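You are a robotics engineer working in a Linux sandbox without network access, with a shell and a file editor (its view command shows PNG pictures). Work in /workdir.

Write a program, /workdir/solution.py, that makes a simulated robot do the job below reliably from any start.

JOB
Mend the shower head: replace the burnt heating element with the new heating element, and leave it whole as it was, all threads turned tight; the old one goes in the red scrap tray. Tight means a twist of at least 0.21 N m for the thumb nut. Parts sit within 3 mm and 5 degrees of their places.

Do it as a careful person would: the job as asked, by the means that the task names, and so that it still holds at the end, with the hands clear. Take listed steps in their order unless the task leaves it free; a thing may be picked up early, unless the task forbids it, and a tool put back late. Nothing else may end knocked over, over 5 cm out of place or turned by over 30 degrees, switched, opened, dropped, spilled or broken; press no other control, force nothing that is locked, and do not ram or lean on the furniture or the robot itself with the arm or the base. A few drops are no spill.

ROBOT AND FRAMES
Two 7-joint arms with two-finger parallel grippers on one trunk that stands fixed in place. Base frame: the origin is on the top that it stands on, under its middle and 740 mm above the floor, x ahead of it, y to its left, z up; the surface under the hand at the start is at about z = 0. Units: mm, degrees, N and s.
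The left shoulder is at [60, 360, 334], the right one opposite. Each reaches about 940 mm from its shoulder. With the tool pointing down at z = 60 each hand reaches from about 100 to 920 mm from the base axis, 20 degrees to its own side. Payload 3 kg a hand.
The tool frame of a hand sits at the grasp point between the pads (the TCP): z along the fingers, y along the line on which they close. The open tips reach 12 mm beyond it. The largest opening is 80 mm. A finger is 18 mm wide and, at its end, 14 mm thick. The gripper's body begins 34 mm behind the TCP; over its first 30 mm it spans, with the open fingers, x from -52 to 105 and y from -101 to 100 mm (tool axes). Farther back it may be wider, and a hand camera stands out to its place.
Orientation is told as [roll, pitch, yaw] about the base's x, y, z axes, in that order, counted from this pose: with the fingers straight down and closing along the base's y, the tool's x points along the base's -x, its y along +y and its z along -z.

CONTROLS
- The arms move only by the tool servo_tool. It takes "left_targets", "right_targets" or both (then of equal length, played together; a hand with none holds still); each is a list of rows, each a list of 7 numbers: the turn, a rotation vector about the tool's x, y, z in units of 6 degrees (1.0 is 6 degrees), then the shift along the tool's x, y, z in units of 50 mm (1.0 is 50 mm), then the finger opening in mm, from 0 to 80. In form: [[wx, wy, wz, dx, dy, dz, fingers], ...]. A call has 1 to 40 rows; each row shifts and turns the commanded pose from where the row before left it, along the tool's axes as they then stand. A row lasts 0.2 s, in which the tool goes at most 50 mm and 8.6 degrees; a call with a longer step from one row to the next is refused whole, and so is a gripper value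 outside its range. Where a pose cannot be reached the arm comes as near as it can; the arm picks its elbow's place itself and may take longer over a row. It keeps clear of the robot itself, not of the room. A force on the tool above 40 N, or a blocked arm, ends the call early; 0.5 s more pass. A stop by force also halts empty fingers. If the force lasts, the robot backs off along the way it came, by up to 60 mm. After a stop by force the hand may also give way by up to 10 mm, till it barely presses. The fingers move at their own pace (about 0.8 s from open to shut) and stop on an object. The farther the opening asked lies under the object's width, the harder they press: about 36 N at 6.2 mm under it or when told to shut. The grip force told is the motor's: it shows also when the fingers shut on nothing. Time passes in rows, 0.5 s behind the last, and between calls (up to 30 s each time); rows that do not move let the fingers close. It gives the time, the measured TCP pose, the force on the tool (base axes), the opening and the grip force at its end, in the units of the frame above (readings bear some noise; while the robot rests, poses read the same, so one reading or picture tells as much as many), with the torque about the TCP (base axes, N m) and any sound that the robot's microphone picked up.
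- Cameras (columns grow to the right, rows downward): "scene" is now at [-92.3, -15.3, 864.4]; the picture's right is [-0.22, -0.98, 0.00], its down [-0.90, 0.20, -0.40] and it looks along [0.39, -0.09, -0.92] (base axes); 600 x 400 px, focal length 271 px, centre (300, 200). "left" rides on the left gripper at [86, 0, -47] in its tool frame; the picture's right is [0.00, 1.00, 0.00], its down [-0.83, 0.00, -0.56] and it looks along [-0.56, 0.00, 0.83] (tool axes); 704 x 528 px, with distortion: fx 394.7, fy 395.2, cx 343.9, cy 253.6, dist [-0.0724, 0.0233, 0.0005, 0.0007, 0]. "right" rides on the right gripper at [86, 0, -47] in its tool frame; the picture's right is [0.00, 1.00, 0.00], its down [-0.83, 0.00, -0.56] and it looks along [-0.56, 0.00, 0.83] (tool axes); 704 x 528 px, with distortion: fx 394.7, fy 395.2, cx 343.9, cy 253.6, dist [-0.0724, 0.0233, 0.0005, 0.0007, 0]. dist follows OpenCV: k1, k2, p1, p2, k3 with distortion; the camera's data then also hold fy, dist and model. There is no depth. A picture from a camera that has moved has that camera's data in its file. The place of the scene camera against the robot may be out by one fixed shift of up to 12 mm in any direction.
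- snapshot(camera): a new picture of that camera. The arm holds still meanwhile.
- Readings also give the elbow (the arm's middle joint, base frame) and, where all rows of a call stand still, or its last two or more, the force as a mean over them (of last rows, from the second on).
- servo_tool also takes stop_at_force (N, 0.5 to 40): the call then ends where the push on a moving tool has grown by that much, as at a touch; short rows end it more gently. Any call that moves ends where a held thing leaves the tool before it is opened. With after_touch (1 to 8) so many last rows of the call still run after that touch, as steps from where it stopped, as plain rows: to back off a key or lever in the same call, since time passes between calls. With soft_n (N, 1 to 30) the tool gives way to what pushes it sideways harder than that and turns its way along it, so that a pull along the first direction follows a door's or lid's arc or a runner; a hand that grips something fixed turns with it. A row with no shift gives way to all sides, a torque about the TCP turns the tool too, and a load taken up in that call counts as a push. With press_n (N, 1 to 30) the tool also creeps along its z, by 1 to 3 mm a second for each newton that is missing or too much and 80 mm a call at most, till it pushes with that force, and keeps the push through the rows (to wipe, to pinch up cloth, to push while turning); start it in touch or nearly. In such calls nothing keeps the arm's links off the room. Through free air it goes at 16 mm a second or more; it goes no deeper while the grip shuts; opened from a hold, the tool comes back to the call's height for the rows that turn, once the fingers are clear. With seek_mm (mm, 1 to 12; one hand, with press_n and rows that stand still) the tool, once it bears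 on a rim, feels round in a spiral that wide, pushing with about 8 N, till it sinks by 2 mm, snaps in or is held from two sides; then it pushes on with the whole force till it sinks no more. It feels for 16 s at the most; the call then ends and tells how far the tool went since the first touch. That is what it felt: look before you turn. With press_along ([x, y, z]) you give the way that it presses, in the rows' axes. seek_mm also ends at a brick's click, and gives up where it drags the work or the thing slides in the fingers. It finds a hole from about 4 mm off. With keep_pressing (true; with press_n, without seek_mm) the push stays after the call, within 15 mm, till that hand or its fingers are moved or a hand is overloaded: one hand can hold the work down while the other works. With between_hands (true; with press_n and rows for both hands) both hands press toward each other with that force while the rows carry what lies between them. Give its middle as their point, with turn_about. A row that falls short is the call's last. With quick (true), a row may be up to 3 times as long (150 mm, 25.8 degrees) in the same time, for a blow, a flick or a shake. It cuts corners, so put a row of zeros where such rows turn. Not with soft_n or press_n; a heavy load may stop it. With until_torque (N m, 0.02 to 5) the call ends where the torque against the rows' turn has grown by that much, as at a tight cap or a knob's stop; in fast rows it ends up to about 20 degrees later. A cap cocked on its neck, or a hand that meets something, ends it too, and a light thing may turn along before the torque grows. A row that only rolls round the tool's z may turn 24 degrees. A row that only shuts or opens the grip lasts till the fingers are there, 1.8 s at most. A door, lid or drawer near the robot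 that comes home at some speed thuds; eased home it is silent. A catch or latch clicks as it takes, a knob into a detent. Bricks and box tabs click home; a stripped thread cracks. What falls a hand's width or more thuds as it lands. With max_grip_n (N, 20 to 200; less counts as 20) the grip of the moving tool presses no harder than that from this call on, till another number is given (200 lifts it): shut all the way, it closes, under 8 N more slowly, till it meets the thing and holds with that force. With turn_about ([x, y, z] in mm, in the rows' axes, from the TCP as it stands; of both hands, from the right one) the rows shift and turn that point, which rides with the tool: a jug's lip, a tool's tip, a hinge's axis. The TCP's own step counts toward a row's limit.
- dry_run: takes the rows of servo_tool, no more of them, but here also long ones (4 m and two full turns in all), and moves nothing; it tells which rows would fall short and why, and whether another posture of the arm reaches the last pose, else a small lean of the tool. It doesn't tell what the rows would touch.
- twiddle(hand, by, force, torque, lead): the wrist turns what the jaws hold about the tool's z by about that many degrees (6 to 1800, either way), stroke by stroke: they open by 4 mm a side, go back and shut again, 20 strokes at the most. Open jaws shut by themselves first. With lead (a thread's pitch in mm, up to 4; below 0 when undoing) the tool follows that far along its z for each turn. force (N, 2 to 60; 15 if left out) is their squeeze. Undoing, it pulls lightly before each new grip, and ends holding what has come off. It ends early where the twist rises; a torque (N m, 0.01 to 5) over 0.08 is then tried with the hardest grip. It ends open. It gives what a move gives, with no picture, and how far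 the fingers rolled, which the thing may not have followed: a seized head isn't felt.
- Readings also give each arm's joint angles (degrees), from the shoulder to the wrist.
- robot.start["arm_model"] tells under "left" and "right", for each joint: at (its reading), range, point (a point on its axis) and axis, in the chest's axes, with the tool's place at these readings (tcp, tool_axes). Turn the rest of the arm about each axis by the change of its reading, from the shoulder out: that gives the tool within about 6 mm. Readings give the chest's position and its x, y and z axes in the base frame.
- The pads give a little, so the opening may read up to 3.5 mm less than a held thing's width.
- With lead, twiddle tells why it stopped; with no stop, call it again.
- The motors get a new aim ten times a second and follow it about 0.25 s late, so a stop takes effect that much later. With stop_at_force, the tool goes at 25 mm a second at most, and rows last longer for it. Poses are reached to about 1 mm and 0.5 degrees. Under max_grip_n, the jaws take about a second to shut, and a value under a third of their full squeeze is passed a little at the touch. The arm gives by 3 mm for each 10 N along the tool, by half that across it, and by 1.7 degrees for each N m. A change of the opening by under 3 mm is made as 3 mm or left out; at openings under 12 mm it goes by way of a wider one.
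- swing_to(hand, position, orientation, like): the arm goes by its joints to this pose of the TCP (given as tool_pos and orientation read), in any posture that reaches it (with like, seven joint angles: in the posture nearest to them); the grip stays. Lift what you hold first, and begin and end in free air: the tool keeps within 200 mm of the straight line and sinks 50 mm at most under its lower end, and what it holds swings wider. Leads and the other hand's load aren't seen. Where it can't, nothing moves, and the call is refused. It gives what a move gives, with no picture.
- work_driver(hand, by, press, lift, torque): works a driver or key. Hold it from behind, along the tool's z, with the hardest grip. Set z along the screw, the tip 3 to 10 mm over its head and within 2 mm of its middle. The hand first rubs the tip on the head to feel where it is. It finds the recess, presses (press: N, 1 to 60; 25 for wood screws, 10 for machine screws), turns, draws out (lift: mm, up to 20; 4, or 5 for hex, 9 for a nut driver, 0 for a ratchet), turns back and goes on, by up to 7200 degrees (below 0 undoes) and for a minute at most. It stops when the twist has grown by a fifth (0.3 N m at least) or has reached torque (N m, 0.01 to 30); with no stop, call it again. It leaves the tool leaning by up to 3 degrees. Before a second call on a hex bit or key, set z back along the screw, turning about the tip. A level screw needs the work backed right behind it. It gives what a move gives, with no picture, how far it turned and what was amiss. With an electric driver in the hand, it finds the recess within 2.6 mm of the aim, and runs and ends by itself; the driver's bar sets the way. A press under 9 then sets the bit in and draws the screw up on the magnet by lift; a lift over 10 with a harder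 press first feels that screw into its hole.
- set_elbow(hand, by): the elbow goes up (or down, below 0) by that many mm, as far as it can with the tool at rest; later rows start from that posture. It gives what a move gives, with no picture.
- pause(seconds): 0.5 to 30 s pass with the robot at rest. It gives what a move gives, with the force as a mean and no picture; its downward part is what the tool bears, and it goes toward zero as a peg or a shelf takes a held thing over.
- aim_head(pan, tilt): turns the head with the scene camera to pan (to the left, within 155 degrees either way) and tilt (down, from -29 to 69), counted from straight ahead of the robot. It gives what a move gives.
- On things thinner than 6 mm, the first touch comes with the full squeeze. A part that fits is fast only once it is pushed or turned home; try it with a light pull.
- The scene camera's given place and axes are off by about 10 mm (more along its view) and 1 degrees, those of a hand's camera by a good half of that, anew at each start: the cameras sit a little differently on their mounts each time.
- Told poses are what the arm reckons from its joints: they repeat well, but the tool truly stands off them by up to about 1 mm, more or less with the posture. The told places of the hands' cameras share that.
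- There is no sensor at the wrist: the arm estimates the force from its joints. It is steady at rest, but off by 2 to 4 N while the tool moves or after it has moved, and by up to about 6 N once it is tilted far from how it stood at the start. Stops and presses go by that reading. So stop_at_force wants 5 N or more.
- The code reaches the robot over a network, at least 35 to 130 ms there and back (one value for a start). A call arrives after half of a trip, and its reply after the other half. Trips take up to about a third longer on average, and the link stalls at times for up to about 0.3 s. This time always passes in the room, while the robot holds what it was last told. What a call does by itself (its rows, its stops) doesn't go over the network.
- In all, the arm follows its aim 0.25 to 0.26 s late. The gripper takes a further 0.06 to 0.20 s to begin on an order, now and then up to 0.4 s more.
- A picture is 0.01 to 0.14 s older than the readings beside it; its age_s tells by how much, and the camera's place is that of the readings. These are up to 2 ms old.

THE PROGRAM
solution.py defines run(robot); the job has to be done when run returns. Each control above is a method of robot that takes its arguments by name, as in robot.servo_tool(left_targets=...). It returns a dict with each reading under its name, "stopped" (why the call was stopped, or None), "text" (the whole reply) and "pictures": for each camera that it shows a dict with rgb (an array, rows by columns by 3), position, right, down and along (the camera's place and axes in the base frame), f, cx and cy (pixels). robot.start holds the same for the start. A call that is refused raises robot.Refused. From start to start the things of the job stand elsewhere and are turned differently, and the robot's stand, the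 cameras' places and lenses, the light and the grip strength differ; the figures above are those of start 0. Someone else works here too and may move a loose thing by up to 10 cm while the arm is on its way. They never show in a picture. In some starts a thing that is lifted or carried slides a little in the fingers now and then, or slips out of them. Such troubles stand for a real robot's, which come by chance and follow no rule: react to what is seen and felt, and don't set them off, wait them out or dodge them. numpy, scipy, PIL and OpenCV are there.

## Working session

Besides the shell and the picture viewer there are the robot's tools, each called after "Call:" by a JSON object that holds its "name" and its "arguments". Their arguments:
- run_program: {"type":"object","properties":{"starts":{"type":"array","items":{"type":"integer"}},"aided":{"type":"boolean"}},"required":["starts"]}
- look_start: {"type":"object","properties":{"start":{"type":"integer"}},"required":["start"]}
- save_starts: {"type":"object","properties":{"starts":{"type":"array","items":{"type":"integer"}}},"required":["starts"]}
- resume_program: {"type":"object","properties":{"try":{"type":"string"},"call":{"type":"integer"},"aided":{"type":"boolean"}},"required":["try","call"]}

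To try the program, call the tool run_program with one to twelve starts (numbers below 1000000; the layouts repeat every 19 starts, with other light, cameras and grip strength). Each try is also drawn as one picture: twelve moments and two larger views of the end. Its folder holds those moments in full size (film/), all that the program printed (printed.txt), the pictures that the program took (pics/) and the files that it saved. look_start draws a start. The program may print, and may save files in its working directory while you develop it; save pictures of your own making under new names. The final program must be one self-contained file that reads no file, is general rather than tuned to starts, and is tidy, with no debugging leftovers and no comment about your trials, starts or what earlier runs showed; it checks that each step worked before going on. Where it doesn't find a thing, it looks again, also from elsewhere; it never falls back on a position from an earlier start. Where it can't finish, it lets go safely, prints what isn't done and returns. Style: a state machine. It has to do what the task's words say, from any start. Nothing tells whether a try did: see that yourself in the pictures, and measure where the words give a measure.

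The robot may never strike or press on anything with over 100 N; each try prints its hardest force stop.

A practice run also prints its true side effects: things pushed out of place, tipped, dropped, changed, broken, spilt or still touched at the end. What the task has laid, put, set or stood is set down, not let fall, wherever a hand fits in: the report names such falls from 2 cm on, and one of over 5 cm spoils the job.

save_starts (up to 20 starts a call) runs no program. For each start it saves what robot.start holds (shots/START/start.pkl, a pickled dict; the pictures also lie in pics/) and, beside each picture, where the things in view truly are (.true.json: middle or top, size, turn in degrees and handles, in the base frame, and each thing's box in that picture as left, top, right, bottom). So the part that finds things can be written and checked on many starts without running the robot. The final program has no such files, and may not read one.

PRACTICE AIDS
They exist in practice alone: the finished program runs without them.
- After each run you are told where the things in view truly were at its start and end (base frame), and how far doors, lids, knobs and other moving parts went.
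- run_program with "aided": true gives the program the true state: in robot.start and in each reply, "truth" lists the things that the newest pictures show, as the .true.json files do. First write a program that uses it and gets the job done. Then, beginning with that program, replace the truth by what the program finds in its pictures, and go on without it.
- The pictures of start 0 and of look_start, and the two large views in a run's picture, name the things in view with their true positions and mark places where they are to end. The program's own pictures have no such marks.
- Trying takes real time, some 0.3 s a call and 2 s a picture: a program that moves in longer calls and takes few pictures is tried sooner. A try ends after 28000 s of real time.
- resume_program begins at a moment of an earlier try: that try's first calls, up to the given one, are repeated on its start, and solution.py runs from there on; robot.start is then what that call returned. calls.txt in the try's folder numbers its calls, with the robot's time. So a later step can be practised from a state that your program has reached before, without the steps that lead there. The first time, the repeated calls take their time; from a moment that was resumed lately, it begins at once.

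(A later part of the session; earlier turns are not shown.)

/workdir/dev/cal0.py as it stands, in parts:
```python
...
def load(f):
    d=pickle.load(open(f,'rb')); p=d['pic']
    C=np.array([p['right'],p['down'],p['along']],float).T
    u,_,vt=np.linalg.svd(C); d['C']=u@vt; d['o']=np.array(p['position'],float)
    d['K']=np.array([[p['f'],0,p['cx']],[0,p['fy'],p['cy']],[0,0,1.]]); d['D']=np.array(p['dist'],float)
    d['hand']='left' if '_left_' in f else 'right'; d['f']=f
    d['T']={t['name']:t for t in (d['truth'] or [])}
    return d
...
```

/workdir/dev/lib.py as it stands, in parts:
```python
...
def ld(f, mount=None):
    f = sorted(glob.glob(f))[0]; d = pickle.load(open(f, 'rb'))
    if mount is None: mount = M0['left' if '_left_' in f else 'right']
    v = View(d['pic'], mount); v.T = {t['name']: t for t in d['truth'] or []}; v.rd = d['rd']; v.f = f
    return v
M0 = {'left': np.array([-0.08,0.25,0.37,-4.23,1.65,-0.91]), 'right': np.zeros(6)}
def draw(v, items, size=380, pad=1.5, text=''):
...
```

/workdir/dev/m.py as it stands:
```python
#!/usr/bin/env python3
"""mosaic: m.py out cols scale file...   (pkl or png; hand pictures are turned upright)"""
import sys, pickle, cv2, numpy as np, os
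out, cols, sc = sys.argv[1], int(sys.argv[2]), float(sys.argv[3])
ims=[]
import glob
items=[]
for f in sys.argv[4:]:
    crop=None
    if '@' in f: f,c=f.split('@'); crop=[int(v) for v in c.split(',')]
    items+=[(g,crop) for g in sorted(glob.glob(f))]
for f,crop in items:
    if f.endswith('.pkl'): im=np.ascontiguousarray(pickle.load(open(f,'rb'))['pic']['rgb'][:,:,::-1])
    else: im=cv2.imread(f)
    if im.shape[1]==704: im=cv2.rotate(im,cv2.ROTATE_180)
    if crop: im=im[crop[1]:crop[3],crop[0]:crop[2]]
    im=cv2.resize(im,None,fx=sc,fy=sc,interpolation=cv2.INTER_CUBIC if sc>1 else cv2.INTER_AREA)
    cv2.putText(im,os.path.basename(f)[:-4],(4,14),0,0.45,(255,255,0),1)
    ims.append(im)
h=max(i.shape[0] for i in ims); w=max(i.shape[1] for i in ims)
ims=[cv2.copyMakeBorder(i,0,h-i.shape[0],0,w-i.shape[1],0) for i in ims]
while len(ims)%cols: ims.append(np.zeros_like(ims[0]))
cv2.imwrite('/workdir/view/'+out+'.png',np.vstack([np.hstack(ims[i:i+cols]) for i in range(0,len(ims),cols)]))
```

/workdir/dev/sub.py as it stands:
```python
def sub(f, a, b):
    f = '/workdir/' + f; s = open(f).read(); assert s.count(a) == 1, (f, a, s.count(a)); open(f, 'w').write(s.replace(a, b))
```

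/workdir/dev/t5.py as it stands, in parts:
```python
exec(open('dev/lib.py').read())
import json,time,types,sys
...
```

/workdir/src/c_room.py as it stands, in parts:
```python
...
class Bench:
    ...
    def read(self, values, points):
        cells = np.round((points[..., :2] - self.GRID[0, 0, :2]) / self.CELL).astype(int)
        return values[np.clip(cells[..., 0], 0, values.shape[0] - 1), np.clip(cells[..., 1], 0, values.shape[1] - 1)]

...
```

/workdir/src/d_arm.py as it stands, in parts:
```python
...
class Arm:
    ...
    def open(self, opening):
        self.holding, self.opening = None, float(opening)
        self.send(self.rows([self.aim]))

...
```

```bash
cd /workdir; cut -c1-190 runs/030_start0/log.txt | head -120
```

```text
   0.0 #0 SURVEY 
   3.3 #2     l 7  p [409.7, 359.8, 520.3] o [0.0, 0.0, 0.0] F [0.7, -1.7, -1.5] Tz 0.14 gap 80.0 
   5.5 #3     r 8  p [409.2, -359.7, 520.1] o [0.0, -0.1, -0.1] F [0.4, 0.5, -0.4] Tz -0.05 gap 80.0 
   5.5 #4     snap my001_scene_survey_
   5.5 #4    fit_edges spray head [268.3  49.3  88. ] lean 0.0 share 0.69 TRUE [270.0, 40.0, 120.0] foot 88.0 tilt 0
   5.5 #4 CALIBRATE 
   9.9 #6     l 17  p [268.8, 49.0, 234.4] o [0.1, 0.3, -116.0] F [1.2, -1.9, -1.2] Tz 0.2 gap 80.0 
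   9.9 #7     snap my002_left_calibrate_
   9.9 #7    find_nozzles [272.8  39.8  85.9] lean 0.50 n 108
  12.9 #9     l 9  p [273.4, 39.4, 235.7] o [-0.3, 46.7, -86.5] F [0.4, -0.6, 0.1] Tz 0.24 gap 80.0 
  12.9 #10     snap my003_left_calibrate_
  12.9 #10    find_nozzles [273.3  43.   87.5] lean 0.16 n 128
  15.8 #12     l 10  p [274.1, 42.3, 234.8] o [0.3, 47.0, -25.9] F [1.8, -1.3, -0.5] Tz 0.3 gap 80.0 
  15.8 #13     snap my004_left_calibrate_
  15.8 #13    find_nozzles [269.1  44.3  87.5] lean 0.20 n 128
  18.5 #15     l 9  p [269.4, 44.2, 234.9] o [-0.1, 0.3, 3.7] F [1.7, -1.8, -0.9] Tz 0.29 gap 80.0 
  18.5 #16     snap my005_left_calibrate_
  18.5 #16    find_nozzles [268.4  42.9  86.3] lean 0.44 n 112
  22.8 #17     l 17  p [409.4, 360.1, 519.5] o [-0.2, -0.1, -0.1] F [0.1, -1.9, -2.1] Tz 0.05 gap 80.0 
  26.6 #19     r 15  p [268.6, 49.0, 234.8] o [0.0, 0.1, 2.7] F [-0.1, 0.6, -2.2] Tz 0.01 gap 80.0 
  26.6 #20     snap my006_right_calibrate_
  26.6 #20    find_nozzles [269.3  44.6  81.5] lean 0.25 n 112
  29.5 #22     r 9  p [269.8, 44.0, 235.1] o [-0.1, 47.0, 32.8] F [-0.8, 1.5, -0.5] Tz 0.11 gap 80.0 
  29.5 #23     snap my007_right_calibrate_
  29.5 #23    find_nozzles [262.9  41.1  82.5] lean 0.23 n 132
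  32.6 #25     r 10  p [263.1, 41.2, 234.9] o [0.0, 47.1, 93.0] F [-1.1, 1.0, -0.7] Tz 0.15 gap 80.0 
  32.6 #26     snap my008_right_calibrate_
  32.6 #26    find_nozzles [265.2  35.   82.8] lean 0.52 n 132
  35.3 #28     r 9  p [265.5, 35.1, 235.6] o [-0.3, 0.0, 122.7] F [0.5, 1.1, 0.0] Tz 0.11 gap 80.0 
  35.3 #29     snap my009_right_calibrate_
  35.3 #29    find_nozzles [265.2  37.5  81.3] lean 0.43 n 111
  40.7 #30     r 23  p [409.9, -360.6, 519.2] o [0.2, -0.1, -0.3] F [-0.8, 0.6, -1.1] Tz -0.03 gap 80.0 
  40.7 #31     snap my010_scene_calibrate_
  40.7 #31    fit_edges new heating element [222.7 206.9   0. ] lean 0.0 share 0.88 TRUE [227.0, 206.0, 21.0] foot 0.0 tilt 0
  40.7 #31    fit_edges new heating element [-224.7   76.3    0. ] lean 0.0 share 0.23 TRUE [227.0, 206.0, 21.0] foot 0.0 tilt 0
  40.7 #31    fit_edges new heating element [765.8 308.8   0. ] lean 0.0 share 0.38 TRUE [227.0, 206.0, 21.0] foot 0.0 tilt 0
  40.7 #31    fit_edges new heating element [546.3 174.7  -0. ] lean 0.0 share 0.36 TRUE [227.0, 206.0, 21.0] foot 0.0 tilt 0
  40.7 #31   cal [268.3  49.3   0. ] [([-0.06, 0.27, 0.39, -4.19, 1.91, -0.98], array([269.7,  40.1,   0. ])), ([-0.31, 0.19, -0.06, -5.26, 2.2, -5.82], array([269.2,  39.9,   0. ]))]
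  40.7 #31 CHOOSE 
  40.7 #32   move end cap BENCH right [269.4  40.  180. ] [0. 0.] -> [ 370. -120.   14.] [ 0. 15.] cost 297
  40.7 #32 APPROACH end cap
  46.2 #33     r 17  p [268.3, 39.9, 254.7] o [0.2, 0.0, 62.5] F [0.4, -0.4, -2.0] Tz 0.0 gap 36.8 
  46.2 #34     snap my011_right_approach_end-cap
  46.2 #34    fit_edges end cap [269.1  39.8 165.5] lean 0.0 share 0.63 TRUE [270.0, 40.0, 175.0] foot 166.0 tilt 0
  46.2 #34 GRASP end cap
  47.8 #35     r 4  p [268.8, 39.5, 205.2] o [0.2, 0.1, 62.4] F [0.5, -0.3, -1.3] Tz 0.11 gap 36.8 
  50.0 #36     r 8 {'stop_at_force': 10} p [268.3, 39.9, 179.9] o [0.2, 0.0, 62.5] F [1.1, 1.2, -1.1] Tz 0.1 gap 36.8 
  51.2 #37     r 1 {'max_grip_n': 200} p [269.7, 39.2, 180.0] o [0.2, 0.0, 62.4] F [4.0, -2.7, -1.0] Tz 0.07 gap 18.9 
  51.2 #37 CARRY end cap
  53.0 #38     r 6  p [268.7, 39.5, 192.1] o [0.2, 0.1, 62.5] F [0.2, 0.5, -1.9] Tz 0.1 gap 18.9 heard: pop
  54.4 #39     r 4  p [269.2, 39.3, 199.9] o [0.2, 0.0, 62.5] F [0.4, -1.1, -2.5] Tz 0.04 gap 18.9 
  56.6 #40     r 8  p [369.0, -119.8, 200.0] o [0.0, 0.1, 52.3] F [-0.2, -0.5, -1.8] Tz 0.13 gap 18.9 
  56.6 #40 SET_DOWN end cap
  59.1 #41     r 9  p [369.7, -120.1, 36.0] o [0.1, -0.1, 52.8] F [-1.2, -0.3, -1.6] Tz 0.14 gap 18.9 
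  61.0 #42     r 9 {'stop_at_force': 6} p [369.3, -120.6, 13.8] o [0.0, -0.1, 52.8] F [0.4, -1.0, -1.4] Tz 0.14 gap 18.9 
  61.0 #42 LET_GO end cap
  62.1 #43     r 1  p [369.3, -120.6, 13.7] o [0.0, -0.1, 52.8] F [0.4, -0.8, -2.1] Tz 0.15 gap 36.9 
  63.9 #44     r 6  p [369.3, -120.2, 88.3] o [0.1, -0.1, 52.7] F [0.8, -1.3, -1.9] Tz -0.05 gap 36.9 
  63.9 #45     snap my012_right_let_go_end-cap
  63.9 #45    fit_edges end cap [ 368.6 -119.9   -0. ] lean 0.0 share 0.61 TRUE [370.0, -120.0, 9.0] foot 0.0 tilt 0
  63.9 #45 CHOOSE end cap
  63.9 #46   move thumb nut BENCH right [269.4  40.  165.7] [0. 0.] -> [ 430.  -160.    13.7] [  0. -15.] cost 265
  63.9 #46 APPROACH thumb nut
  67.9 #47     r 14  p [269.1, 40.6, 240.4] o [-0.4, 0.1, 62.5] F [1.3, -0.2, -1.6] Tz 0.04 gap 47.9 
  67.9 #48     snap my013_right_approach_thumb-nut
  67.9 #48    fit_edges thumb nut [269.2  39.9 151.7] lean 0.0 share 0.65 TRUE [270.0, 40.0, 158.0] foot 152.0 tilt 0
  67.9 #48 GRASP thumb nut
  69.7 #49     r 5  p [269.2, 40.9, 185.2] o [-0.1, -0.1, 62.4] F [0.5, 0.2, -0.7] Tz 0.05 gap 47.9 
  71.7 #50     r 7 {'stop_at_force': 10} p [268.9, 39.8, 165.4] o [-0.1, -0.1, 62.4] F [-0.3, -1.8, -1.4] Tz 0.12 gap 47.9 
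  73.4 #51     r 1 {'max_grip_n': 200} p [269.8, 39.5, 165.4] o [0.1, 0.0, 62.8] F [3.0, -1.8, -0.6] Tz 0.29 gap 29.8 
  73.4 #51 UNSCREW thumb nut
  74.4 #52     r 1  p [268.6, 39.6, 165.2] o [0.1, 0.0, 62.3] F [0.7, 0.6, -2.2] Tz 0.1 gap 42.8 
  77.7 #53     r 6  p [269.5, 40.2, 165.7] o [-0.2, 0.0, -72.9] F [0.8, -0.1, -1.0] Tz 0.08 gap 42.8 
  78.5 #54     r 1  p [269.4, 40.2, 165.6] o [-0.2, 0.0, -72.8] F [0.8, 0.1, -1.1] Tz 0.08 gap 42.8 
  80.1 #55     r 1 {'max_grip_n': 200} p [270.0, 40.6, 165.6] o [-0.1, 0.1, -72.4] F [3.8, 0.9, -1.3] Tz 0.17 gap 29.8 
  83.1 #56     r 12  p [270.5, 40.1, 166.4] o [0.1, -0.1, -162.6] F [4.6, 2.7, -4.3] Tz 0.2 gap 29.2 
  84.5 #57     r 1  p [270.5, 40.2, 166.4] o [0.1, -0.1, -162.6] F [1.0, 0.0, -2.0] Tz 0.1 gap 43.2 
  87.5 #58     r 12  p [269.5, 40.5, 167.0] o [0.0, -0.1, -73.0] F [0.3, 0.4, -1.9] Tz 0.12 gap 43.2 
  88.3 #59     r 1  p [268.9, 40.4, 166.6] o [-0.1, -0.1, -72.6] F [0.4, 1.3, -2.4] Tz 0.11 gap 43.2 
  89.5 #60     r 1 {'max_grip_n': 200} p [269.8, 40.5, 167.0] o [0.1, 0.0, -72.7] F [3.5, 3.7, 0.3] Tz 0.08 gap 29.2 
  92.8 #61     r 12  p [270.9, 40.1, 168.0] o [-0.1, 0.3, -162.8] F [3.9, 2.3, -4.8] Tz 0.02 gap 29.2 
  94.2 #62     r 1  p [270.9, 40.1, 167.9] o [-0.1, 0.3, -162.7] F [-0.8, 0.8, -1.6] Tz -0.03 gap 43.2 
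  97.4 #63     r 12  p [268.6, 40.0, 167.8] o [0.1, -0.2, -72.9] F [-0.4, 0.4, -1.0] Tz 0.11 gap 43.2 
  98.2 #64     r 1  p [268.9, 39.9, 167.8] o [0.1, -0.2, -72.5] F [0.2, -0.7, -1.8] Tz 0.13 gap 43.2 
  99.2 #65     r 1 {'max_grip_n': 200} p [270.2, 40.0, 167.8] o [0.2, -0.2, -72.8] F [5.5, 1.2, -1.9] Tz 0.08 gap 29.2 
 102.3 #66     r 12  p [270.2, 40.0, 168.8] o [0.0, 0.4, -162.7] F [4.0, -0.4, 0.6] Tz 0.07 gap 29.2 
 103.3 #67     r 1  p [269.2, 39.9, 168.8] o [-0.2, -0.1, -162.7] F [-0.1, 1.0, 0.0] Tz 0.09 gap 43.2 
 106.4 #68     r 12  p [268.7, 39.4, 168.9] o [0.0, -0.3, -72.9] F [1.8, -0.2, -1.2] Tz 0.12 gap 43.2 
 107.2 #69     r 1  p [268.8, 39.4, 168.9] o [0.0, -0.3, -72.7] F [0.7, -0.8, -2.0] Tz 0.13 gap 43.2 
 108.9 #70     r 1 {'max_grip_n': 200} p [270.3, 39.6, 169.1] o [0.4, 0.1, -72.7] F [2.9, -0.9, -1.6] Tz 0.16 gap 29.1 
 112.0 #71     r 12  p [269.7, 39.8, 170.1] o [-0.1, 0.2, -162.5] F [5.5, 0.6, -2.8] Tz 0.01 gap 29.1 
 113.5 #72     r 1  p [269.7, 39.9, 170.0] o [-0.1, 0.1, -162.4] F [-0.3, -0.6, -2.2] Tz 0.02 gap 43.0 
 116.5 #73     r 12  p [269.1, 39.9, 170.1] o [0.0, 0.0, -73.1] F [0.9, -0.4, -1.5] Tz 0.08 gap 43.0 
 117.3 #74     r 1  p [269.2, 39.8, 170.0] o [-0.1, 0.0, -72.6] F [0.9, 0.6, -1.3] Tz 0.08 gap 43.0 
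 118.5 #75     r 1 {'max_grip_n': 200} p [270.3, 40.1, 170.4] o [0.1, 0.0, -72.6] F [2.5, 1.4, -1.9] Tz 0.06 gap 29.1 
 121.5 #76     r 12  p [270.2, 40.2, 171.3] o [-0.1, 0.0, -162.3] F [5.0, -0.6, 0.2] Tz 0.16 gap 29.1 
 123.0 #77     r 1  p [270.2, 40.2, 171.3] o [-0.1, 0.0, -162.1] F [1.8, -0.5, -0.5] Tz 0.15 gap 43.0 
 126.0 #78     r 12  p [269.0, 39.9, 171.6] o [0.3, 0.3, -73.4] F [1.5, 0.8, -2.0] Tz 0.17 gap 43.0 
 126.8 #79     r 1  p [268.9, 39.9, 171.5] o [0.2, 0.3, -72.9] F [0.6, 1.3, -1.9] Tz 0.14 gap 43.0 
 128.5 #80     r 1 {'max_grip_n': 200} p [270.1, 40.1, 171.7] o [0.2, 0.0, -73.0] F [4.5, 1.7, -1.7] Tz 0.15 gap 29.1 
 131.5 #81     r 12  p [270.4, 40.0, 172.8] o [-0.1, 0.0, -162.5] F [3.6, 0.4, -1.9] Tz 0.0 gap 29.1 
 132.9 #82     r 1  p [270.4, 40.1, 172.7] o [-0.1, 0.0, -162.4] F [-1.7, -0.6, -0.3] Tz -0.01 gap 43.0 
 136.0 #83     r 12  p [268.9, 39.5, 172.1] o [0.1, 0.2, -73.1] F [0.7, -0.7, -1.4] Tz 0.06 gap 43.0 
 136.8 #84     r 1  p [268.9, 39.5, 172.1] o [0.1, 0.2, -72.5] F [1.6, -1.4, -0.7] Tz 0.07 gap 43.0 
 138.5 #85     r 1 {'max_grip_n': 200} p [270.1, 40.1, 172.5] o [0.1, -0.2, -72.6] F [2.7, -1.8, -1.6] Tz 0.06 gap 29.1 
 141.5 #86     r 12  p [270.2, 40.0, 173.6] o [-0.1, -0.1, -162.6] F [5.5, -0.3, -1.6] Tz 0.02 gap 29.1 
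 142.6 #87     r 3 {'stop_at_force': 9} p [270.2, 40.0, 173.6] o [-0.1, -0.1, -162.6] F [2.3, -0.2, -0.8] Tz 0.08 gap 29.1 
 143.4 #88     r 1  p [270.2, 40.0, 173.6] o [-0.1, 0.0, -162.8] F [8.3, -1.0, 1.3] Tz 0.04 gap 29.1 
 145.0 #89     r 1  p [270.2, 40.0, 173.6] o [-0.1, -0.1, -162.7] F [1.3, 0.1, -0.4] Tz 0.04 gap 43.0 
 148.0 #90     r 12  p [268.2, 39.9, 173.4] o [-0.1, -0.1, -73.2] F [-0.2, -0.5, -0.9] Tz 0.02 gap 43.0 
 148.8 #91     r 1  p [268.3, 39.5, 172.9] o [-0.1, -0.1, -72.6] F [0.9, -0.4, -0.7] Tz 0.03 gap 43.0 
 149.8 #92     r 1 {'max_grip_n': 200} p [270.1, 39.9, 173.1] o [0.1, 0.0, -72.7] F [5.6, 1.4, -0.9] Tz 0.02 gap 29.1 
 152.9 #93     r 12  p [270.2, 39.9, 174.4] o [-0.1, 0.2, -162.6] F [7.8, 1.4, -1.3] Tz 0.14 gap 29.1 
 154.0 #94     r 3 {'stop_at_force': 9} p [270.2, 40.0, 174.4] o [-0.1, 0.2, -162.5] F [3.5, -0.6, -0.9] Tz 0.15 gap 29.1 
 154.8 #95     r 1  p [270.2, 40.0, 174.4] o [-0.1, 0.1, -162.6] F [9.1, 4.4, -1.3] Tz 0.17 gap 29.1 
 156.3 #96     r 1  p [270.2, 40.0, 174.4] o [-0.1, 0.1, -162.6] F [-0.8, -0.3, -1.4] Tz 0.15 gap 43.0 
 159.3 #97     r 12  p [267.1, 39.2, 173.5] o [-0.3, -0.3, -73.1] F [0.3, -0.2, 0.5] Tz 0.06 gap 43.0 
 160.1 #98     r 1  p [266.8, 39.1, 173.5] o [-0.3, -0.3, -72.8] F [-0.9, -0.7, 0.4] Tz 0.04 gap 43.0 
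 161.3 #99     r 1 {'max_grip_n': 200} p [270.0, 40.0, 174.4] o [0.0, -0.2, -72.9] F [9.0, 2.0, -1.6] Tz -0.04 gap 29.1 
 164.4 #100     r 12  p [269.6, 40.1, 174.9] o [0.3, 0.0, -162.7] F [9.0, 0.2, -1.5] Tz 0.04 gap 29.1 
```

```bash
cd /workdir; cut -c1-200 runs/030_start0/log.txt | tail -n +121
```

```text
 165.6 #101     r 3 {'stop_at_force': 9} p [269.4, 40.1, 180.3] o [0.2, 0.0, -162.8] F [9.1, 0.6, -6.5] Tz -0.03 gap 29.1 
 165.6 #101 CARRY thumb nut
 167.4 #102     r 6  p [266.1, 39.8, 192.1] o [0.3, -0.2, -162.7] F [1.1, 0.7, -2.6] Tz -0.02 gap 29.1 
 168.3 #103     r 1  p [267.1, 39.6, 200.0] o [0.3, -0.1, -162.6] F [-0.7, -0.4, -1.3] Tz -0.03 gap 29.1 
 173.9 #104     r 25  p [430.0, -160.1, 200.1] o [0.1, 0.2, 13.5] F [-1.4, 0.1, -1.8] Tz -0.02 gap 29.1 
 173.9 #104 SET_DOWN thumb nut
 176.3 #105     r 9  p [429.8, -160.4, 35.8] o [-0.1, -0.1, 13.5] F [1.0, 1.0, -2.2] Tz 0.09 gap 29.1 
 178.2 #106     r 9 {'stop_at_force': 6} p [429.5, -160.8, 15.0] o [-0.1, 0.0, 13.5] F [0.7, 0.2, -0.5] Tz 0.16 gap 29.1 
 178.2 #106 LET_GO thumb nut
 179.5 #107     r 1  p [429.6, -159.8, 14.9] o [-0.1, 0.0, 13.5] F [1.3, 0.4, -0.8] Tz 0.17 gap 48.1 
 181.3 #108     r 6  p [429.2, -160.2, 89.2] o [-0.1, -0.1, 13.5] F [0.2, 0.3, 0.1] Tz 0.07 gap 48.1 
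 181.3 #109     snap my014_right_let_go_thumb-nut
 181.3 #109    fit_edges thumb nut [ 428.2 -160.6   -0. ] lean 0.0 share 0.50 TRUE [429.0, -160.0, 6.0] foot 0.0 tilt 0
 181.3 #109 CHOOSE thumb nut
 181.3 #110   move spray head BENCH right [269.4  40.  152.2] [0. 0.] -> [110.  160.   64.2] [0. 0.] cost 349
 181.3 #110 APPROACH spray head
 185.8 #111     r 16  p [269.9, 40.8, 227.8] o [-0.2, 0.0, 62.1] F [1.1, -1.0, -1.0] Tz 0.01 gap 45.1 
 185.8 #112     snap my015_right_approach_spray-head
 185.8 #112    fit_edges spray head [268.9  39.4  88. ] lean 0.0 share 0.50 TRUE [270.0, 40.0, 120.0] foot 88.0 tilt 0
 185.8 #112 GRASP spray head
 187.6 #113     r 5  p [269.9, 40.7, 174.4] o [0.1, -0.2, 62.1] F [-0.2, -0.9, -1.3] Tz -0.04 gap 45.1 
 189.6 #114     r 7 {'stop_at_force': 10} p [269.7, 40.8, 152.4] o [0.1, -0.2, 62.1] F [1.1, 0.3, -0.9] Tz 0.04 gap 45.1 
 191.3 #115     r 1 {'max_grip_n': 200} p [269.6, 40.8, 152.4] o [0.1, -0.2, 62.1] F [1.1, 0.0, -0.5] Tz 0.04 gap 28.1 
 191.3 #115 CARRY spray head
 193.1 #116     r 6  p [269.6, 40.5, 164.5] o [0.1, -0.2, 62.1] F [0.6, 0.2, -2.6] Tz -0.01 gap 28.1 
 194.9 #117     r 6  p [269.9, 40.3, 250.8] o [0.3, 0.2, 62.6] F [0.2, 0.6, -2.9] Tz 0.01 gap 27.4 
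 197.4 #118     r 9  p [109.9, 161.3, 250.6] o [0.2, 0.0, 84.4] F [-1.1, 0.3, -2.8] Tz 0.09 gap 27.4 
 197.4 #118 SET_DOWN spray head
 200.5 #119     r 9  p [110.6, 159.6, 86.2] o [0.3, 0.0, 84.4] F [-0.1, 0.8, -2.3] Tz 0.09 gap 27.4 
 202.5 #120     r 9 {'stop_at_force': 6} p [109.4, 160.2, 64.0] o [-0.1, 0.0, 84.5] F [-1.0, -1.3, -1.5] Tz 0.02 gap 27.4 
 202.5 #120 LET_GO spray head
 203.8 #121     r 1  p [110.4, 160.2, 64.0] o [-0.1, 0.0, 84.5] F [0.8, -0.6, -0.9] Tz 0.03 gap 45.4 
 205.6 #122     r 6  p [110.1, 159.7, 138.8] o [-0.1, 0.0, 84.5] F [-0.6, 0.0, -1.3] Tz 0.11 gap 45.4 
 205.6 #123     snap my016_right_let_go_spray-head
 205.6 #123    fit_edges spray head [109.5 159.1   0. ] lean 0.0 share 0.53 TRUE [110.0, 160.0, 32.0] foot 0.0 tilt 0
 205.6 #123 CHOOSE spray head
 205.6 #124   move filter screen BENCH right [269.4  40.  137.3] [47.  0.] -> [370.  200.   19.3] [47. 75.] cost 248
 205.6 #124 APPROACH filter screen
 209.5 #125     r 14  p [270.7, 40.1, 212.5] o [-0.2, 47.0, 62.2] F [0.3, -0.2, -0.4] Tz -0.07 gap 41.4 
 209.5 #126     snap my017_right_approach_filter-screen
 209.5 #126    fit_edges filter screen [269.   39.9 118. ] lean 0.0 share 0.72 TRUE [270.0, 40.0, 126.0] foot 118.0 tilt 0
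 209.5 #126 GRASP filter screen
 211.2 #127     r 5  p [269.5, 40.0, 155.4] o [-0.2, 47.0, 62.1] F [-1.9, 2.0, -2.3] Tz 0.26 gap 41.4 
 213.2 #128     r 7 {'stop_at_force': 10} p [269.5, 40.1, 137.3] o [-0.2, 46.9, 62.2] F [-1.8, 0.7, -1.3] Tz 0.13 gap 41.4 
 214.4 #129     r 1 {'max_grip_n': 200} p [269.5, 40.0, 137.3] o [0.2, 47.1, 62.5] F [-1.0, 0.4, -0.3] Tz 0.1 gap 22.8 
 214.4 #129 CARRY filter screen
 216.3 #130     r 6  p [269.6, 39.8, 149.7] o [0.3, 47.0, 62.5] F [-2.1, 0.5, -2.0] Tz 0.12 gap 22.6 
 217.9 #131     r 5  p [269.5, 40.2, 205.5] o [0.2, 47.0, 62.5] F [-0.3, 2.0, -1.2] Tz 0.2 gap 22.6 
 220.9 #132     r 12  p [369.5, 200.1, 205.1] o [0.0, 46.8, 136.2] F [0.3, 0.1, -1.7] Tz 0.16 gap 22.6 
 220.9 #132 SET_DOWN filter screen
 223.3 #133     r 9  p [370.2, 199.5, 40.7] o [0.1, 47.1, 136.1] F [-0.6, -0.6, -1.2] Tz 0.3 gap 22.6 
 225.5 #134     r 9 {'stop_at_force': 6} p [370.0, 200.8, 19.2] o [-0.1, 47.0, 136.0] F [-0.7, 1.4, -0.5] Tz 0.23 gap 22.6 
 225.5 #134 LET_GO filter screen
 226.7 #135     r 1  p [370.3, 199.9, 19.3] o [-0.1, 47.0, 136.0] F [-0.4, 0.9, -1.2] Tz 0.25 gap 40.6 
 228.7 #136     r 6  p [369.5, 199.9, 93.8] o [-0.1, 47.0, 136.0] F [2.1, 0.0, -3.0] Tz 0.17 gap 40.6 
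 228.7 #137     snap my018_right_let_go_filter-screen
 228.7 #137    fit_edges filter screen [368.5 200.2  -0. ] lean 0.0 share 0.74 TRUE [369.0, 200.0, 8.0] foot 0.0 tilt 0
 228.7 #137 CHOOSE filter screen
 228.7 #138   move heating chamber with seal ring BENCH right [269.4  40.   99. ] [ 47. -15.] -> [ 190. -160.   37.] [ 47. -15.] cost 243
 228.7 #138 APPROACH heating chamber with seal ring
 234.4 #139     r 23  p [269.2, 39.6, 174.0] o [-0.2, 47.1, 47.2] F [-1.0, 0.5, -1.6] Tz 0.1 gap 63.6 
 234.4 #140     snap my019_right_approach_heating-chamber-with-seal-ring
 234.4 #140    fit_edges heating chamber with seal ring [268.8  40.2  61.6] lean 0.0 share 0.62 TRUE [269.0, 40.0, 86.0] foot 62.0 tilt 0
 234.4 #140 GRASP heating chamber with seal ring
 235.9 #141     r 4  p [269.2, 40.1, 139.9] o [-0.2, 47.0, 47.2] F [-1.3, 1.9, -1.8] Tz 0.18 gap 63.6 
 238.7 #142     r 11 {'stop_at_force': 10} p [268.7, 39.8, 98.7] o [-0.2, 47.0, 47.2] F [-0.5, 0.8, -1.6] Tz -0.03 gap 63.6 
 240.4 #143     r 1 {'max_grip_n': 200} p [269.2, 39.5, 98.7] o [-0.1, 47.0, 47.2] F [-0.7, 0.3, -0.6] Tz -0.09 gap 46.0 
 240.4 #143 CARRY heating chamber with seal ring
 242.2 #144     r 6  p [269.2, 39.3, 110.7] o [-0.1, 47.0, 47.2] F [-1.0, 0.6, -1.3] Tz 0.04 gap 46.0 
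 244.3 #145     r 7  p [268.7, 39.6, 222.9] o [-0.1, 47.0, 47.2] F [-0.7, 0.4, -1.9] Tz -0.01 gap 46.0 
 246.7 #146     r 9  p [190.0, -160.4, 223.2] o [-0.1, 46.7, 42.0] F [-1.4, 0.7, -1.6] Tz 0.08 gap 46.0 
 246.7 #146 SET_DOWN heating chamber with seal ring
 249.1 #147     r 9  p [189.2, -161.0, 58.8] o [0.1, 47.1, 42.2] F [-0.9, 1.1, -1.6] Tz 0.17 gap 46.0 
 251.1 #148     r 9 {'stop_at_force': 6} p [189.4, -160.5, 36.2] o [0.1, 47.1, 42.3] F [-1.8, 1.4, -0.6] Tz 0.18 gap 46.0 
 251.1 #148 LET_GO heating chamber with seal ring
 252.3 #149     r 1  p [189.3, -160.4, 36.2] o [0.1, 47.1, 42.0] F [-1.5, 0.0, -1.3] Tz 0.07 gap 64.0 
 254.2 #150     r 6  p [189.1, -160.5, 110.7] o [0.1, 47.1, 42.0] F [-0.8, 1.7, -1.0] Tz -0.02 gap 64.0 
 254.2 #151     snap my020_right_let_go_heating-chamber-with-seal-ring
 254.2 #151    fit_edges heating chamber with seal ring [ 189.3 -159.9   -0. ] lean 0.0 share 0.86 TRUE [190.0, -160.0, 24.0] foot 0.0 tilt 0
 254.2 #151    fit_edges heating chamber with seal ring [ 277.3 -232.6   -0. ] lean 0.0 share 0.13 TRUE [190.0, -160.0, 24.0] foot 0.0 tilt 0
 254.2 #151 CHOOSE heating chamber with seal ring
 254.2 #152   move burnt heating element TRAY right [269.4  40.   99. ] [47. -5.] -> [ 312. -255.   41.] [47.  0.] cost 301
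 254.2 #152 APPROACH burnt heating element
 258.4 #153     r 16  p [270.6, 39.9, 173.9] o [0.2, 47.0, 57.2] F [-0.9, 0.3, -1.6] Tz 0.12 gap 52.0 
 258.4 #154     snap my021_right_approach_burnt-heating-element
 258.4 #154    fit_edges burnt heating element [269.4  40.2  61.5] lean 0.0 share 0.75 TRUE [270.0, 40.0, 83.0] foot 62.0 tilt 0
 258.4 #154 GRASP burnt heating element
 259.9 #155     r 4  p [270.5, 39.5, 126.3] o [0.2, 47.0, 57.2] F [-0.8, 0.2, -0.9] Tz 0.13 gap 52.0 
 262.2 #156     r 8 {'stop_at_force': 10} p [269.9, 39.9, 98.7] o [0.2, 46.9, 57.2] F [-2.2, 0.2, 0.0] Tz 0.18 gap 52.0 
 263.4 #157     r 1 {'max_grip_n': 200} p [269.6, 40.0, 99.2] o [0.2, 46.9, 57.6] F [-1.3, 2.5, 0.0] Tz 0.27 gap 33.8 
 263.4 #157 CARRY burnt heating element
 265.2 #158     r 6  p [269.2, 39.9, 110.9] o [0.2, 46.9, 57.6] F [-1.5, 0.0, -1.8] Tz 0.15 gap 33.8 
 267.2 #159     r 7  p [268.9, 40.1, 223.3] o [-0.2, 47.1, 57.2] F [-2.2, 1.2, -1.9] Tz 0.13 gap 33.8 
 270.4 #160     r 13  p [311.7, -255.2, 223.2] o [-0.2, 47.0, 22.4] F [-1.8, 0.9, -1.8] Tz 0.18 gap 33.8 
 270.4 #160 SET_DOWN burnt heating element
 272.8 #161     r 9  p [311.8, -255.5, 63.0] o [-0.2, 47.0, 22.4] F [-0.7, 0.3, -1.4] Tz 0.06 gap 33.8 
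 274.9 #162     r 9 {'stop_at_force': 6} p [312.3, -255.2, 41.2] o [-0.2, 47.0, 22.4] F [-2.5, 2.4, 0.1] Tz 0.17 gap 33.8 
 274.9 #162 LET_GO burnt heating element
 276.1 #163     r 1  p [312.2, -255.3, 41.1] o [-0.2, 47.0, 22.4] F [-2.6, 2.2, -1.3] Tz 0.17 gap 51.8 
 277.9 #164     r 6  p [312.5, -255.6, 116.1] o [-0.2, 46.9, 22.4] F [-1.7, -0.1, -1.3] Tz -0.17 gap 51.8 
 277.9 #165     snap my022_right_let_go_burnt-heating-element
 277.9 #165    fit_edges burnt heating element [ 311.7 -255.2    4. ] lean 0.0 share 0.97 TRUE [313.0, -255.0, 25.0] foot 4.0 tilt 0
 277.9 #165    fit_edges burnt heating element [ 342.9 -303.6    4. ] lean 0.0 share 0.17 TRUE [313.0, -255.0, 25.0] foot 4.0 tilt 0
 277.9 #165    fit_edges burnt heating element [ 299.3 -199.     4. ] lean 0.0 share 0.23 TRUE [313.0, -255.0, 25.0] foot 4.0 tilt 0
 277.9 #165 CHOOSE burnt heating element
 277.9 #166   move new heating element ROD right [222.7 206.9  36. ] [ 47. -45.] -> [269.4  40.   98. ] [47. -5.] cost 248
 277.9 #166 APPROACH new heating element
 284.1 #167     r 26  p [221.8, 206.7, 111.5] o [0.1, 47.2, 29.0] F [-0.6, 1.0, -0.9] Tz 0.12 gap 51.8 
 284.1 #168     snap my023_right_approach_new-heating-element
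 284.1 #168    fit_edges new heating element [226.1 205.9  -0. ] lean 0.0 share 0.97 TRUE [227.0, 206.0, 21.0] foot 0.0 tilt 0
 284.1 #168    fit_edges new heating element [294.8 154.6   0. ] lean 0.0 share 0.23 TRUE [227.0, 206.0, 21.0] foot 0.0 tilt 0
 284.1 #168    fit_edges new heating element [149.9 179.1   0. ] lean 0.0 share 0.17 TRUE [227.0, 206.0, 21.0] foot 0.0 tilt 0
 284.1 #168    fit_edges new heating element [211.4 310.6  -0. ] lean 0.0 share 0.21 TRUE [227.0, 206.0, 21.0] foot 0.0 tilt 0
 284.1 #168 GRASP new heating element
 285.7 #169     r 4  p [226.4, 205.6, 64.5] o [0.1, 47.1, 29.0] F [-1.6, 0.0, -0.7] Tz 0.09 gap 51.8 
 288.2 #170     r 9 {'stop_at_force': 10} p [226.3, 206.3, 36.1] o [0.0, 47.1, 29.0] F [-1.3, 0.8, -0.2] Tz 0.02 gap 51.8 
 289.4 #171     r 1 {'max_grip_n': 200} p [226.3, 206.4, 36.1] o [-0.3, 46.7, 28.8] F [-1.2, 0.6, -2.3] Tz -0.04 gap 33.3 
 289.4 #171 CARRY new heating element
 291.2 #172     r 6  p [226.3, 205.9, 47.8] o [-0.3, 46.7, 28.8] F [-0.9, 0.7, -2.3] Tz -0.02 gap 33.3 
 292.8 #173     r 9  p [226.2, 205.5, 126.5] o [0.2, 46.9, 29.0] F [-1.2, 1.7, -0.6] Tz 0.18 gap 0.0 stopped in row 5 (right hand): the held thing left the tool; the commanded pose is now the measured
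 292.8 #173 PRINT new heating element: it slipped out of the fingers
 292.8 #173 SEARCH new heating element
 294.6 #174     r 6  p [226.2, 205.6, 297.2] o [0.1, 46.8, 28.9] F [-2.0, -0.6, -1.8] Tz -0.02 gap 79.8 right hand out of reach, approached as far as the arm can: row 6 (row 6: the arm would meet the 
 294.6 #174 PRINT new heating element: a pose is out of reach
 294.6 #174 BACK_OFF new heating element
 294.6 #174 GIVE_UP new heating element
 294.6 #174 PRINT Not done: new heating element: a pose is out of reach
```

```bash
cd /workdir; for s in 2 6; do echo == $s; grep -v "^ *[0-9.]* #[0-9]*     [lr] \|snap\|dry" runs/030_start$s/log.txt | grep "cal\|move\|fit_e\|PRINT" | cut -c1-200; done; tail -12 runs/030_start2/log.txt | cut -c1-200;  grep dry runs/030_start6/log.txt | tail -12 | cut -c1-220
```

```text
== 2
   6.0 #4    fit_edges spray head [214.6  31.   88. ] lean 0.0 share 0.70 TRUE [220.0, 40.0, 120.0] foot 88.0 tilt 0
   6.0 #4    fit_edges spray head [430.  166.5  88. ] lean 0.0 share 0.43 TRUE [220.0, 40.0, 120.0] foot 88.0 tilt 0
  40.5 #31    fit_edges new heating element [327.7 358.8  -0. ] lean 0.0 share 0.77 TRUE [328.0, 359.0, 21.0] foot 0.0 tilt 0
  40.5 #31    fit_edges new heating element [-159.4  -90.5    0. ] lean 0.0 share 0.46 TRUE [328.0, 359.0, 21.0] foot 0.0 tilt 0
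  40.5 #31    fit_edges new heating element [404.5 116.5  -0. ] lean 0.0 share 0.25 TRUE [328.0, 359.0, 21.0] foot 0.0 tilt 0
  40.5 #31    fit_edges new heating element [432.5 146.9   0. ] lean 0.0 share 0.42 TRUE [328.0, 359.0, 21.0] foot 0.0 tilt 0
  40.5 #31   cal [214.6  31.    0. ] [([0.25, -0.08, 0.08, 3.18, 1.96, -4.78], array([220.9,  39.6,   0. ])), ([-0.02, 0.4, 0.03, 1.97, -0.84, -7.93], array([221.5,  39.4,   0. ]))]
  40.5 #32   move end cap BENCH left [221.2  39.5 180. ] [0. 0.] -> [ 290. -120.   14.] [0. 0.] cost 517
  45.6 #34    fit_edges end cap [221.2  39.6 166.1] lean 0.0 share 0.62 TRUE [220.0, 40.0, 175.0] foot 166.0 tilt 0
  62.8 #45    fit_edges end cap [ 290.5 -119.6   -0. ] lean 0.0 share 0.56 TRUE [289.0, -119.0, 9.0] foot 0.0 tilt 0
  62.8 #46   move thumb nut BENCH left [221.2  39.5 165.7] [0. 0.] -> [ 190.  -160.    13.7] [0. 0.] cost 295
  66.7 #48    fit_edges thumb nut [221.1  39.6 151.9] lean 0.0 share 0.56 TRUE [220.0, 40.0, 158.0] foot 152.0 tilt 0
 195.3 #123    fit_edges thumb nut [ 190.8 -162.1   -0. ] lean 0.0 share 0.62 TRUE [189.0, -161.0, 6.0] foot 0.0 tilt 0
 201.8 #125   move spray head BENCH right [221.2  39.5 152.2] [0. 0.] -> [270.  240.   64.2] [0. 0.] cost 306
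 206.5 #127    fit_edges spray head [221.3  39.   87.9] lean 0.0 share 0.48 TRUE [220.0, 40.0, 120.0] foot 88.0 tilt 0
 224.6 #138    fit_edges spray head [270.5 239.    0. ] lean 0.0 share 0.55 TRUE [269.0, 240.0, 32.0] foot 0.0 tilt 0
 232.0 #152   move filter screen BENCH left [221.2  39.5 137.3] [47.  0.] -> [290.  480.   19.3] [47. 15.] cost 554
 236.2 #154    fit_edges filter screen [221.2  39.7 117.7] lean 0.0 share 0.64 TRUE [221.0, 40.0, 126.0] foot 118.0 tilt 0
 256.1 #165    fit_edges filter screen [290.4 478.7  -0. ] lean 0.0 share 0.80 TRUE [290.0, 479.0, 8.0] foot 0.0 tilt 0
 256.1 #166   move heating chamber with seal ring BENCH left [221.2  39.5  99. ] [47. 15.] -> [ 130. -100.   37.] [47. 30.] cost 193
 261.9 #168    fit_edges heating chamber with seal ring [221.2  39.5  61.4] lean 0.0 share 0.66 TRUE [220.0, 40.0, 86.0] foot 62.0 tilt 0
 281.1 #179    fit_edges heating chamber with seal ring [ 130.4 -100.3   -0. ] lean 0.0 share 0.81 TRUE [129.0, -100.0, 24.0] foot 0.0 tilt 0
 281.1 #180   move burnt heating element TRAY left [221.2  39.5  99. ] [47.  5.] -> [ 269. -257.   41.] [ 47. 130.] cost 381
 285.1 #182    fit_edges burnt heating element [221.   39.6  61.6] lean 0.0 share 0.69 TRUE [220.0, 40.0, 83.0] foot 62.0 tilt 0
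 305.5 #193    fit_edges burnt heating element [ 269.4 -259.1    4. ] lean 0.0 share 0.98 TRUE [268.0, -258.0, 25.0] foot 4.0 tilt 0
 305.5 #193    fit_edges burnt heating element [ 330.5 -283.3    4. ] lean 0.0 share 0.23 TRUE [268.0, -258.0, 25.0] foot 4.0 tilt 0
 305.5 #193    fit_edges burnt heating element [ 225.8 -217.4    4. ] lean 0.0 share 0.25 TRUE [268.0, -258.0, 25.0] foot 4.0 tilt 0
 305.5 #194   move new heating element ROD left [327.7 358.8  36. ] [47. 60.] -> [221.2  39.5  98. ] [47.  5.] cost 442
 313.1 #196    fit_edges new heating element [412.2 347.5  -0. ] lean 0.0 share 0.13 TRUE [328.0, 359.0, 21.0] foot 0.0 tilt 0
 313.1 #196    fit_edges new heating element [308.7 241.4  -0. ] lean 0.0 share 0.39 TRUE [328.0, 359.0, 21.0] foot 0.0 tilt 0
 313.1 #196    fit_edges new heating element [290.  278.2  -0. ] lean 0.0 share 0.23 TRUE [328.0, 359.0, 21.0] foot 0.0 tilt 0
 313.1 #196    fit_edges new heating element [276.8 438.   -0. ] lean 0.0 share 0.29 TRUE [328.0, 359.0, 21.0] foot 0.0 tilt 0
 313.1 #196 PRINT new heating element: it is not where it was
 319.2 #200 PRINT Not done: new heating element: it is not where it was
== 6
   7.4 #4    fit_edges spray head [ 282.7 -115.    88. ] lean 0.0 share 0.68 TRUE [270.0, -110.0, 120.0] foot 88.0 tilt 0
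  43.6 #31    fit_edges new heating element [ 244.4 -209.4   -0. ] lean 0.0 share 0.72 TRUE [250.0, -211.0, 21.0] foot 0.0 tilt 0
  43.6 #31    fit_edges new heating element [501.7  -2.9   0. ] lean 0.0 share 0.48 TRUE [250.0, -211.0, 21.0] foot 0.0 tilt 0
  43.6 #31    fit_edges new heating element [473.4 -33.9  -0. ] lean 0.0 share 0.36 TRUE [250.0, -211.0, 21.0] foot 0.0 tilt 0
  43.6 #31    fit_edges new heating element [443.5  74.3  -0. ] lean 0.0 share 0.25 TRUE [250.0, -211.0, 21.0] foot 0.0 tilt 0
  43.6 #31   cal [ 282.7 -115.     0. ] [([-0.33, 0.76, 0.53, 2.35, 0.2, 2.17], array([ 270. , -109.4,    0. ])), ([0.4, 0.32, 0.46, 3.49, -4.96, -1.14], array([ 270.2, -109.4,    0. ]))]
  43.6 #32   move end cap BENCH left [ 270.1 -109.4  180. ] [0. 0.] -> [110. -60.  14.] [0. 0.] cost 417
  49.3 #34    fit_edges end cap [ 270.  -109.5  165.9] lean 0.0 share 0.59 TRUE [270.0, -110.0, 175.0] foot 166.0 tilt 0
  67.9 #45    fit_edges end cap [110.  -60.5  -0. ] lean 0.0 share 0.51 TRUE [110.0, -61.0, 9.0] foot 0.0 tilt 0
  67.9 #48   move thumb nut BENCH left [ 270.1 -109.4  165.7] [0. 0.] -> [ 310.  -280.    13.7] [0. 0.] cost 325
  71.9 #50    fit_edges thumb nut [ 270.2 -109.3  152.2] lean 0.0 share 0.47 TRUE [270.0, -110.0, 158.0] foot 152.0 tilt 0
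 180.7 #111    fit_edges thumb nut [ 310.6 -278.6   -0. ] lean 0.0 share 0.48 TRUE [310.0, -279.0, 6.0] foot 0.0 tilt 0
 180.7 #112   move spray head BENCH left [ 270.1 -109.4  152.2] [0. 0.] -> [450.  240.   64.2] [0. 0.] cost 392
 184.5 #114    fit_edges spray head [ 269.9 -109.3   88. ] lean 0.0 share 0.53 TRUE [270.0, -110.0, 120.0] foot 88.0 tilt 0
 204.6 #125    fit_edges spray head [450.4 240.5  -0. ] lean 0.0 share 0.51 TRUE [450.0, 240.0, 32.0] foot 0.0 tilt 0
 204.6 #126   move filter screen BENCH left [ 270.1 -109.4  137.3] [47.  0.] -> [290.  120.   19.3] [ 47. -15.] cost 239
 209.2 #128    fit_edges filter screen [ 269.6 -109.2  118.2] lean 0.0 share 0.63 TRUE [270.0, -110.0, 126.0] foot 118.0 tilt 0
 227.7 #139    fit_edges filter screen [289.3 121.3  -0. ] lean 0.0 share 0.65 TRUE [289.0, 121.0, 8.0] foot 0.0 tilt 0
 227.7 #140   move heating chamber with seal ring BENCH left [ 270.1 -109.4   99. ] [47. 20.] -> [170.  80.  37.] [47. 30.] cost 244
 232.2 #142    fit_edges heating chamber with seal ring [ 270.3 -109.1   61.6] lean 0.0 share 0.68 TRUE [271.0, -110.0, 86.0] foot 62.0 tilt 0
 252.1 #153    fit_edges heating chamber with seal ring [169.4  80.5  -0. ] lean 0.0 share 0.88 TRUE [170.0, 80.0, 24.0] foot 0.0 tilt 0
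 257.1 #155   move burnt heating element TRAY right [ 270.1 -109.4   99. ] [47.  0.] -> [ 310. -402.   41.] [47.  0.] cost 395
 261.6 #157    fit_edges burnt heating element [ 270.4 -109.4   61.3] lean 0.0 share 0.70 TRUE [270.0, -110.0, 83.0] foot 62.0 tilt 0
 281.4 #168    fit_edges burnt heating element [ 308.9 -401.1    4. ] lean 0.0 share 0.93 TRUE [309.0, -402.0, 25.0] foot 4.0 tilt 0
 281.4 #168    fit_edges burnt heating element [ 320.2 -456.2    4. ] lean 0.0 share 0.16 TRUE [309.0, -402.0, 25.0] foot 4.0 tilt 0
 281.4 #168    fit_edges burnt heating element [ 339.9 -344.4    4. ] lean 0.0 share 0.27 TRUE [309.0, -402.0, 25.0] foot 4.0 tilt 0
 285.3 #219 PRINT new heating element: no hand can get at it
 285.3 #219 PRINT Not done: new heating element: no hand can get at it
 313.1 #196    fit_edges new heating element [412.2 347.5  -0. ] lean 0.0 share 0.13 TRUE [328.0, 359.0, 21.0] foot 0.0 tilt 0
 313.1 #196    fit_edges new heating element [308.7 241.4  -0. ] lean 0.0 share 0.39 TRUE [328.0, 359.0, 21.0] foot 0.0 tilt 0
 313.1 #196    fit_edges new heating element [290.  278.2  -0. ] lean 0.0 share 0.23 TRUE [328.0, 359.0, 21.0] foot 0.0 tilt 0
 313.1 #196    fit_edges new heating element [276.8 438.   -0. ] lean 0.0 share 0.29 TRUE [328.0, 359.0, 21.0] foot 0.0 tilt 0
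 313.1 #196 PRINT new heating element: it is not where it was
 313.1 #196 SEARCH new heating element
 315.3 #197     l 7  p [328.8, 358.4, 300.0] o [0.1, 46.9, 59.7] F [-0.4, 0.1, 0.4] Tz -0.01 gap 79.5 
 315.3 #198     snap my024_left_search_new-heating-element
 319.2 #199     l 16  p [410.5, 359.6, 520.1] o [0.0, -0.2, -0.1] F [-0.6, -0.1, -1.0] Tz 0.05 gap 79.5 
 319.2 #200     snap my025_scene_search_new-heating-element
 319.2 #200 GIVE_UP new heating element
 319.2 #200 PRINT Not done: new heating element: it is not where it was
 285.3 #208     dry l left hand would fall short: row 8, 9, 10, 11, 12, 13, 14, 15, 17, 18, 19, 20, 21, 22, 23, 24 (row 8: the arm would meet the other arm; short by 10.0 mm and 1.0 
 285.3 #209     dry l left hand would fall short: row 8, 9, 10, 11, 12 (row 8: the arm would meet the other arm; short by 10.0 mm and 1.0 degrees; another posture of the arm reaches 
 285.3 #210     dry l left hand would fall short: row 8, 9, 10, 11, 12, 13, 14, 15, 16, 17, 18, 19, 20, 21, 22, 23, 24 (row 8: the arm would meet the other arm; short by 68.0 mm and 
 285.3 #211     dry l left hand would fall short: row 8, 9, 10, 11, 12 (row 8: the arm would meet the other arm; short by 68.0 mm and 13.0 degrees; no clear posture reaches the last 
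 285.3 #212     dry l left hand would fall short: row 8, 9, 10, 11, 12, 13, 14, 15, 16, 17, 18, 19, 20, 21, 22, 23, 24 (row 8: the arm would meet the other arm; short by 78.0 mm and 
 285.3 #213     dry l left hand would fall short: row 8, 9, 10, 11, 12 (row 8: the arm would meet the other arm; short by 78.0 mm and 16.0 degrees; no clear posture reaches the last 
 285.3 #214     dry l left hand would fall short: row 10, 11, 12, 13, 14 (row 10: the arm would meet the other arm; short by 10.0 mm and 0.0 degrees; another posture of the arm reach
 285.3 #215     dry l left hand would fall short: row 10, 11, 12 (row 10: the arm would meet the other arm; short by 10.0 mm and 0.0 degrees; another posture of the arm reaches the l
 285.3 #216     dry l left hand would fall short: row 8, 9, 10, 11, 12, 13, 14, 15, 16 (row 8: the arm would meet the other arm; short by 11.0 mm and 1.0 degrees; another posture of 
 285.3 #217     dry l left hand would fall short: row 8, 9, 10, 11, 12 (row 8: the arm would meet the other arm; short by 11.0 mm and 1.0 degrees; another posture of the arm reaches 
 285.3 #218     dry l left hand would fall short: row 8, 9, 10, 11, 12, 13, 14, 15, 16, 17 (row 8: the arm would meet the other arm; short by 38.0 mm and 3.0 degrees; another posture
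 285.3 #219     dry l left hand would fall short: row 8, 9, 10, 11, 12 (row 8: the arm would meet the other arm; short by 38.0 mm and 3.0 degrees; another posture of the arm reaches 
```

```bash
cd /workdir; python - <<'EOF'
exec(open('dev/sub.py').read())
sub('dev/lib.py', '''    if mount is None: mount = M0['left' if '_left_' in f else 'right']
''', '''    if d['pic']['rgb'].ndim < 3: d['pic']['rgb'] = cv2.imdecode(d['pic']['rgb'], 1)
    if mount is None: mount = d['mount'] if 'mount' in d else M0['left' if '_left_' in f else 'right']
''')
sub('dev/lib.py', "v.f = f\n", "v.f = f; v.heads = d.get('heads')\n")
sub('dev/lib.py', "[-0.08,0.25,0.37,-4.23,1.65,-0.91]), 'right': np.zeros(6)", "[-0.06,0.27,0.39,-4.19,1.91,-0.98]), 'right': np.array([-0.31,0.19,-0.06,-5.26,2.2,-5.82])")
sub('dev/m.py', "    if f.endswith('.pkl'): im=np.ascontiguousarray(pickle.load(open(f,'rb'))['pic']['rgb'][:,:,::-1])\n", "    if f.endswith('.pkl'):\n        im=pickle.load(open(f,'rb'))['pic']['rgb']\n        im=np.ascontiguousarray((im if im.ndim==3 else cv2.imdecode(im,1))[:,:,::-1])\n")
EOF
python dev/m.py b 3 0.8 runs/030_start2/my02[1-5]*.pkl runs/030_start0/my023*.pkl; ls -la --time-style=full-iso runs/030_start0 | head -8; head -3 runs/030_start0/calls.txt
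```

```text
total 13396
drwxr-xr-x  4 agent agent    4096 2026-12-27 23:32:22.615723653 +0000 .
drwxr-xr-x 44 agent agent    4096 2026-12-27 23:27:08.167712160 +0000 ..
-rw-r--r--  1 agent agent    3730 1970-01-01 00:00:00.000000000 +0000 calls.txt
drwxr-xr-x  2 agent agent    4096 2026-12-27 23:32:22.595723652 +0000 film
-rw-r--r--  1 agent agent 1588285 1970-01-01 00:00:00.000000000 +0000 film.png
-rw-r--r--  1 agent agent   22210 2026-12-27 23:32:09.115298283 +0000 log.txt
-rw-r--r--  1 agent agent  357077 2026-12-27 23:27:12.337606942 +0000 my001_scene_survey_.pkl
1 1.2 s aim_head
2 3.3 s servo_tool
3 5.5 s servo_tool
```

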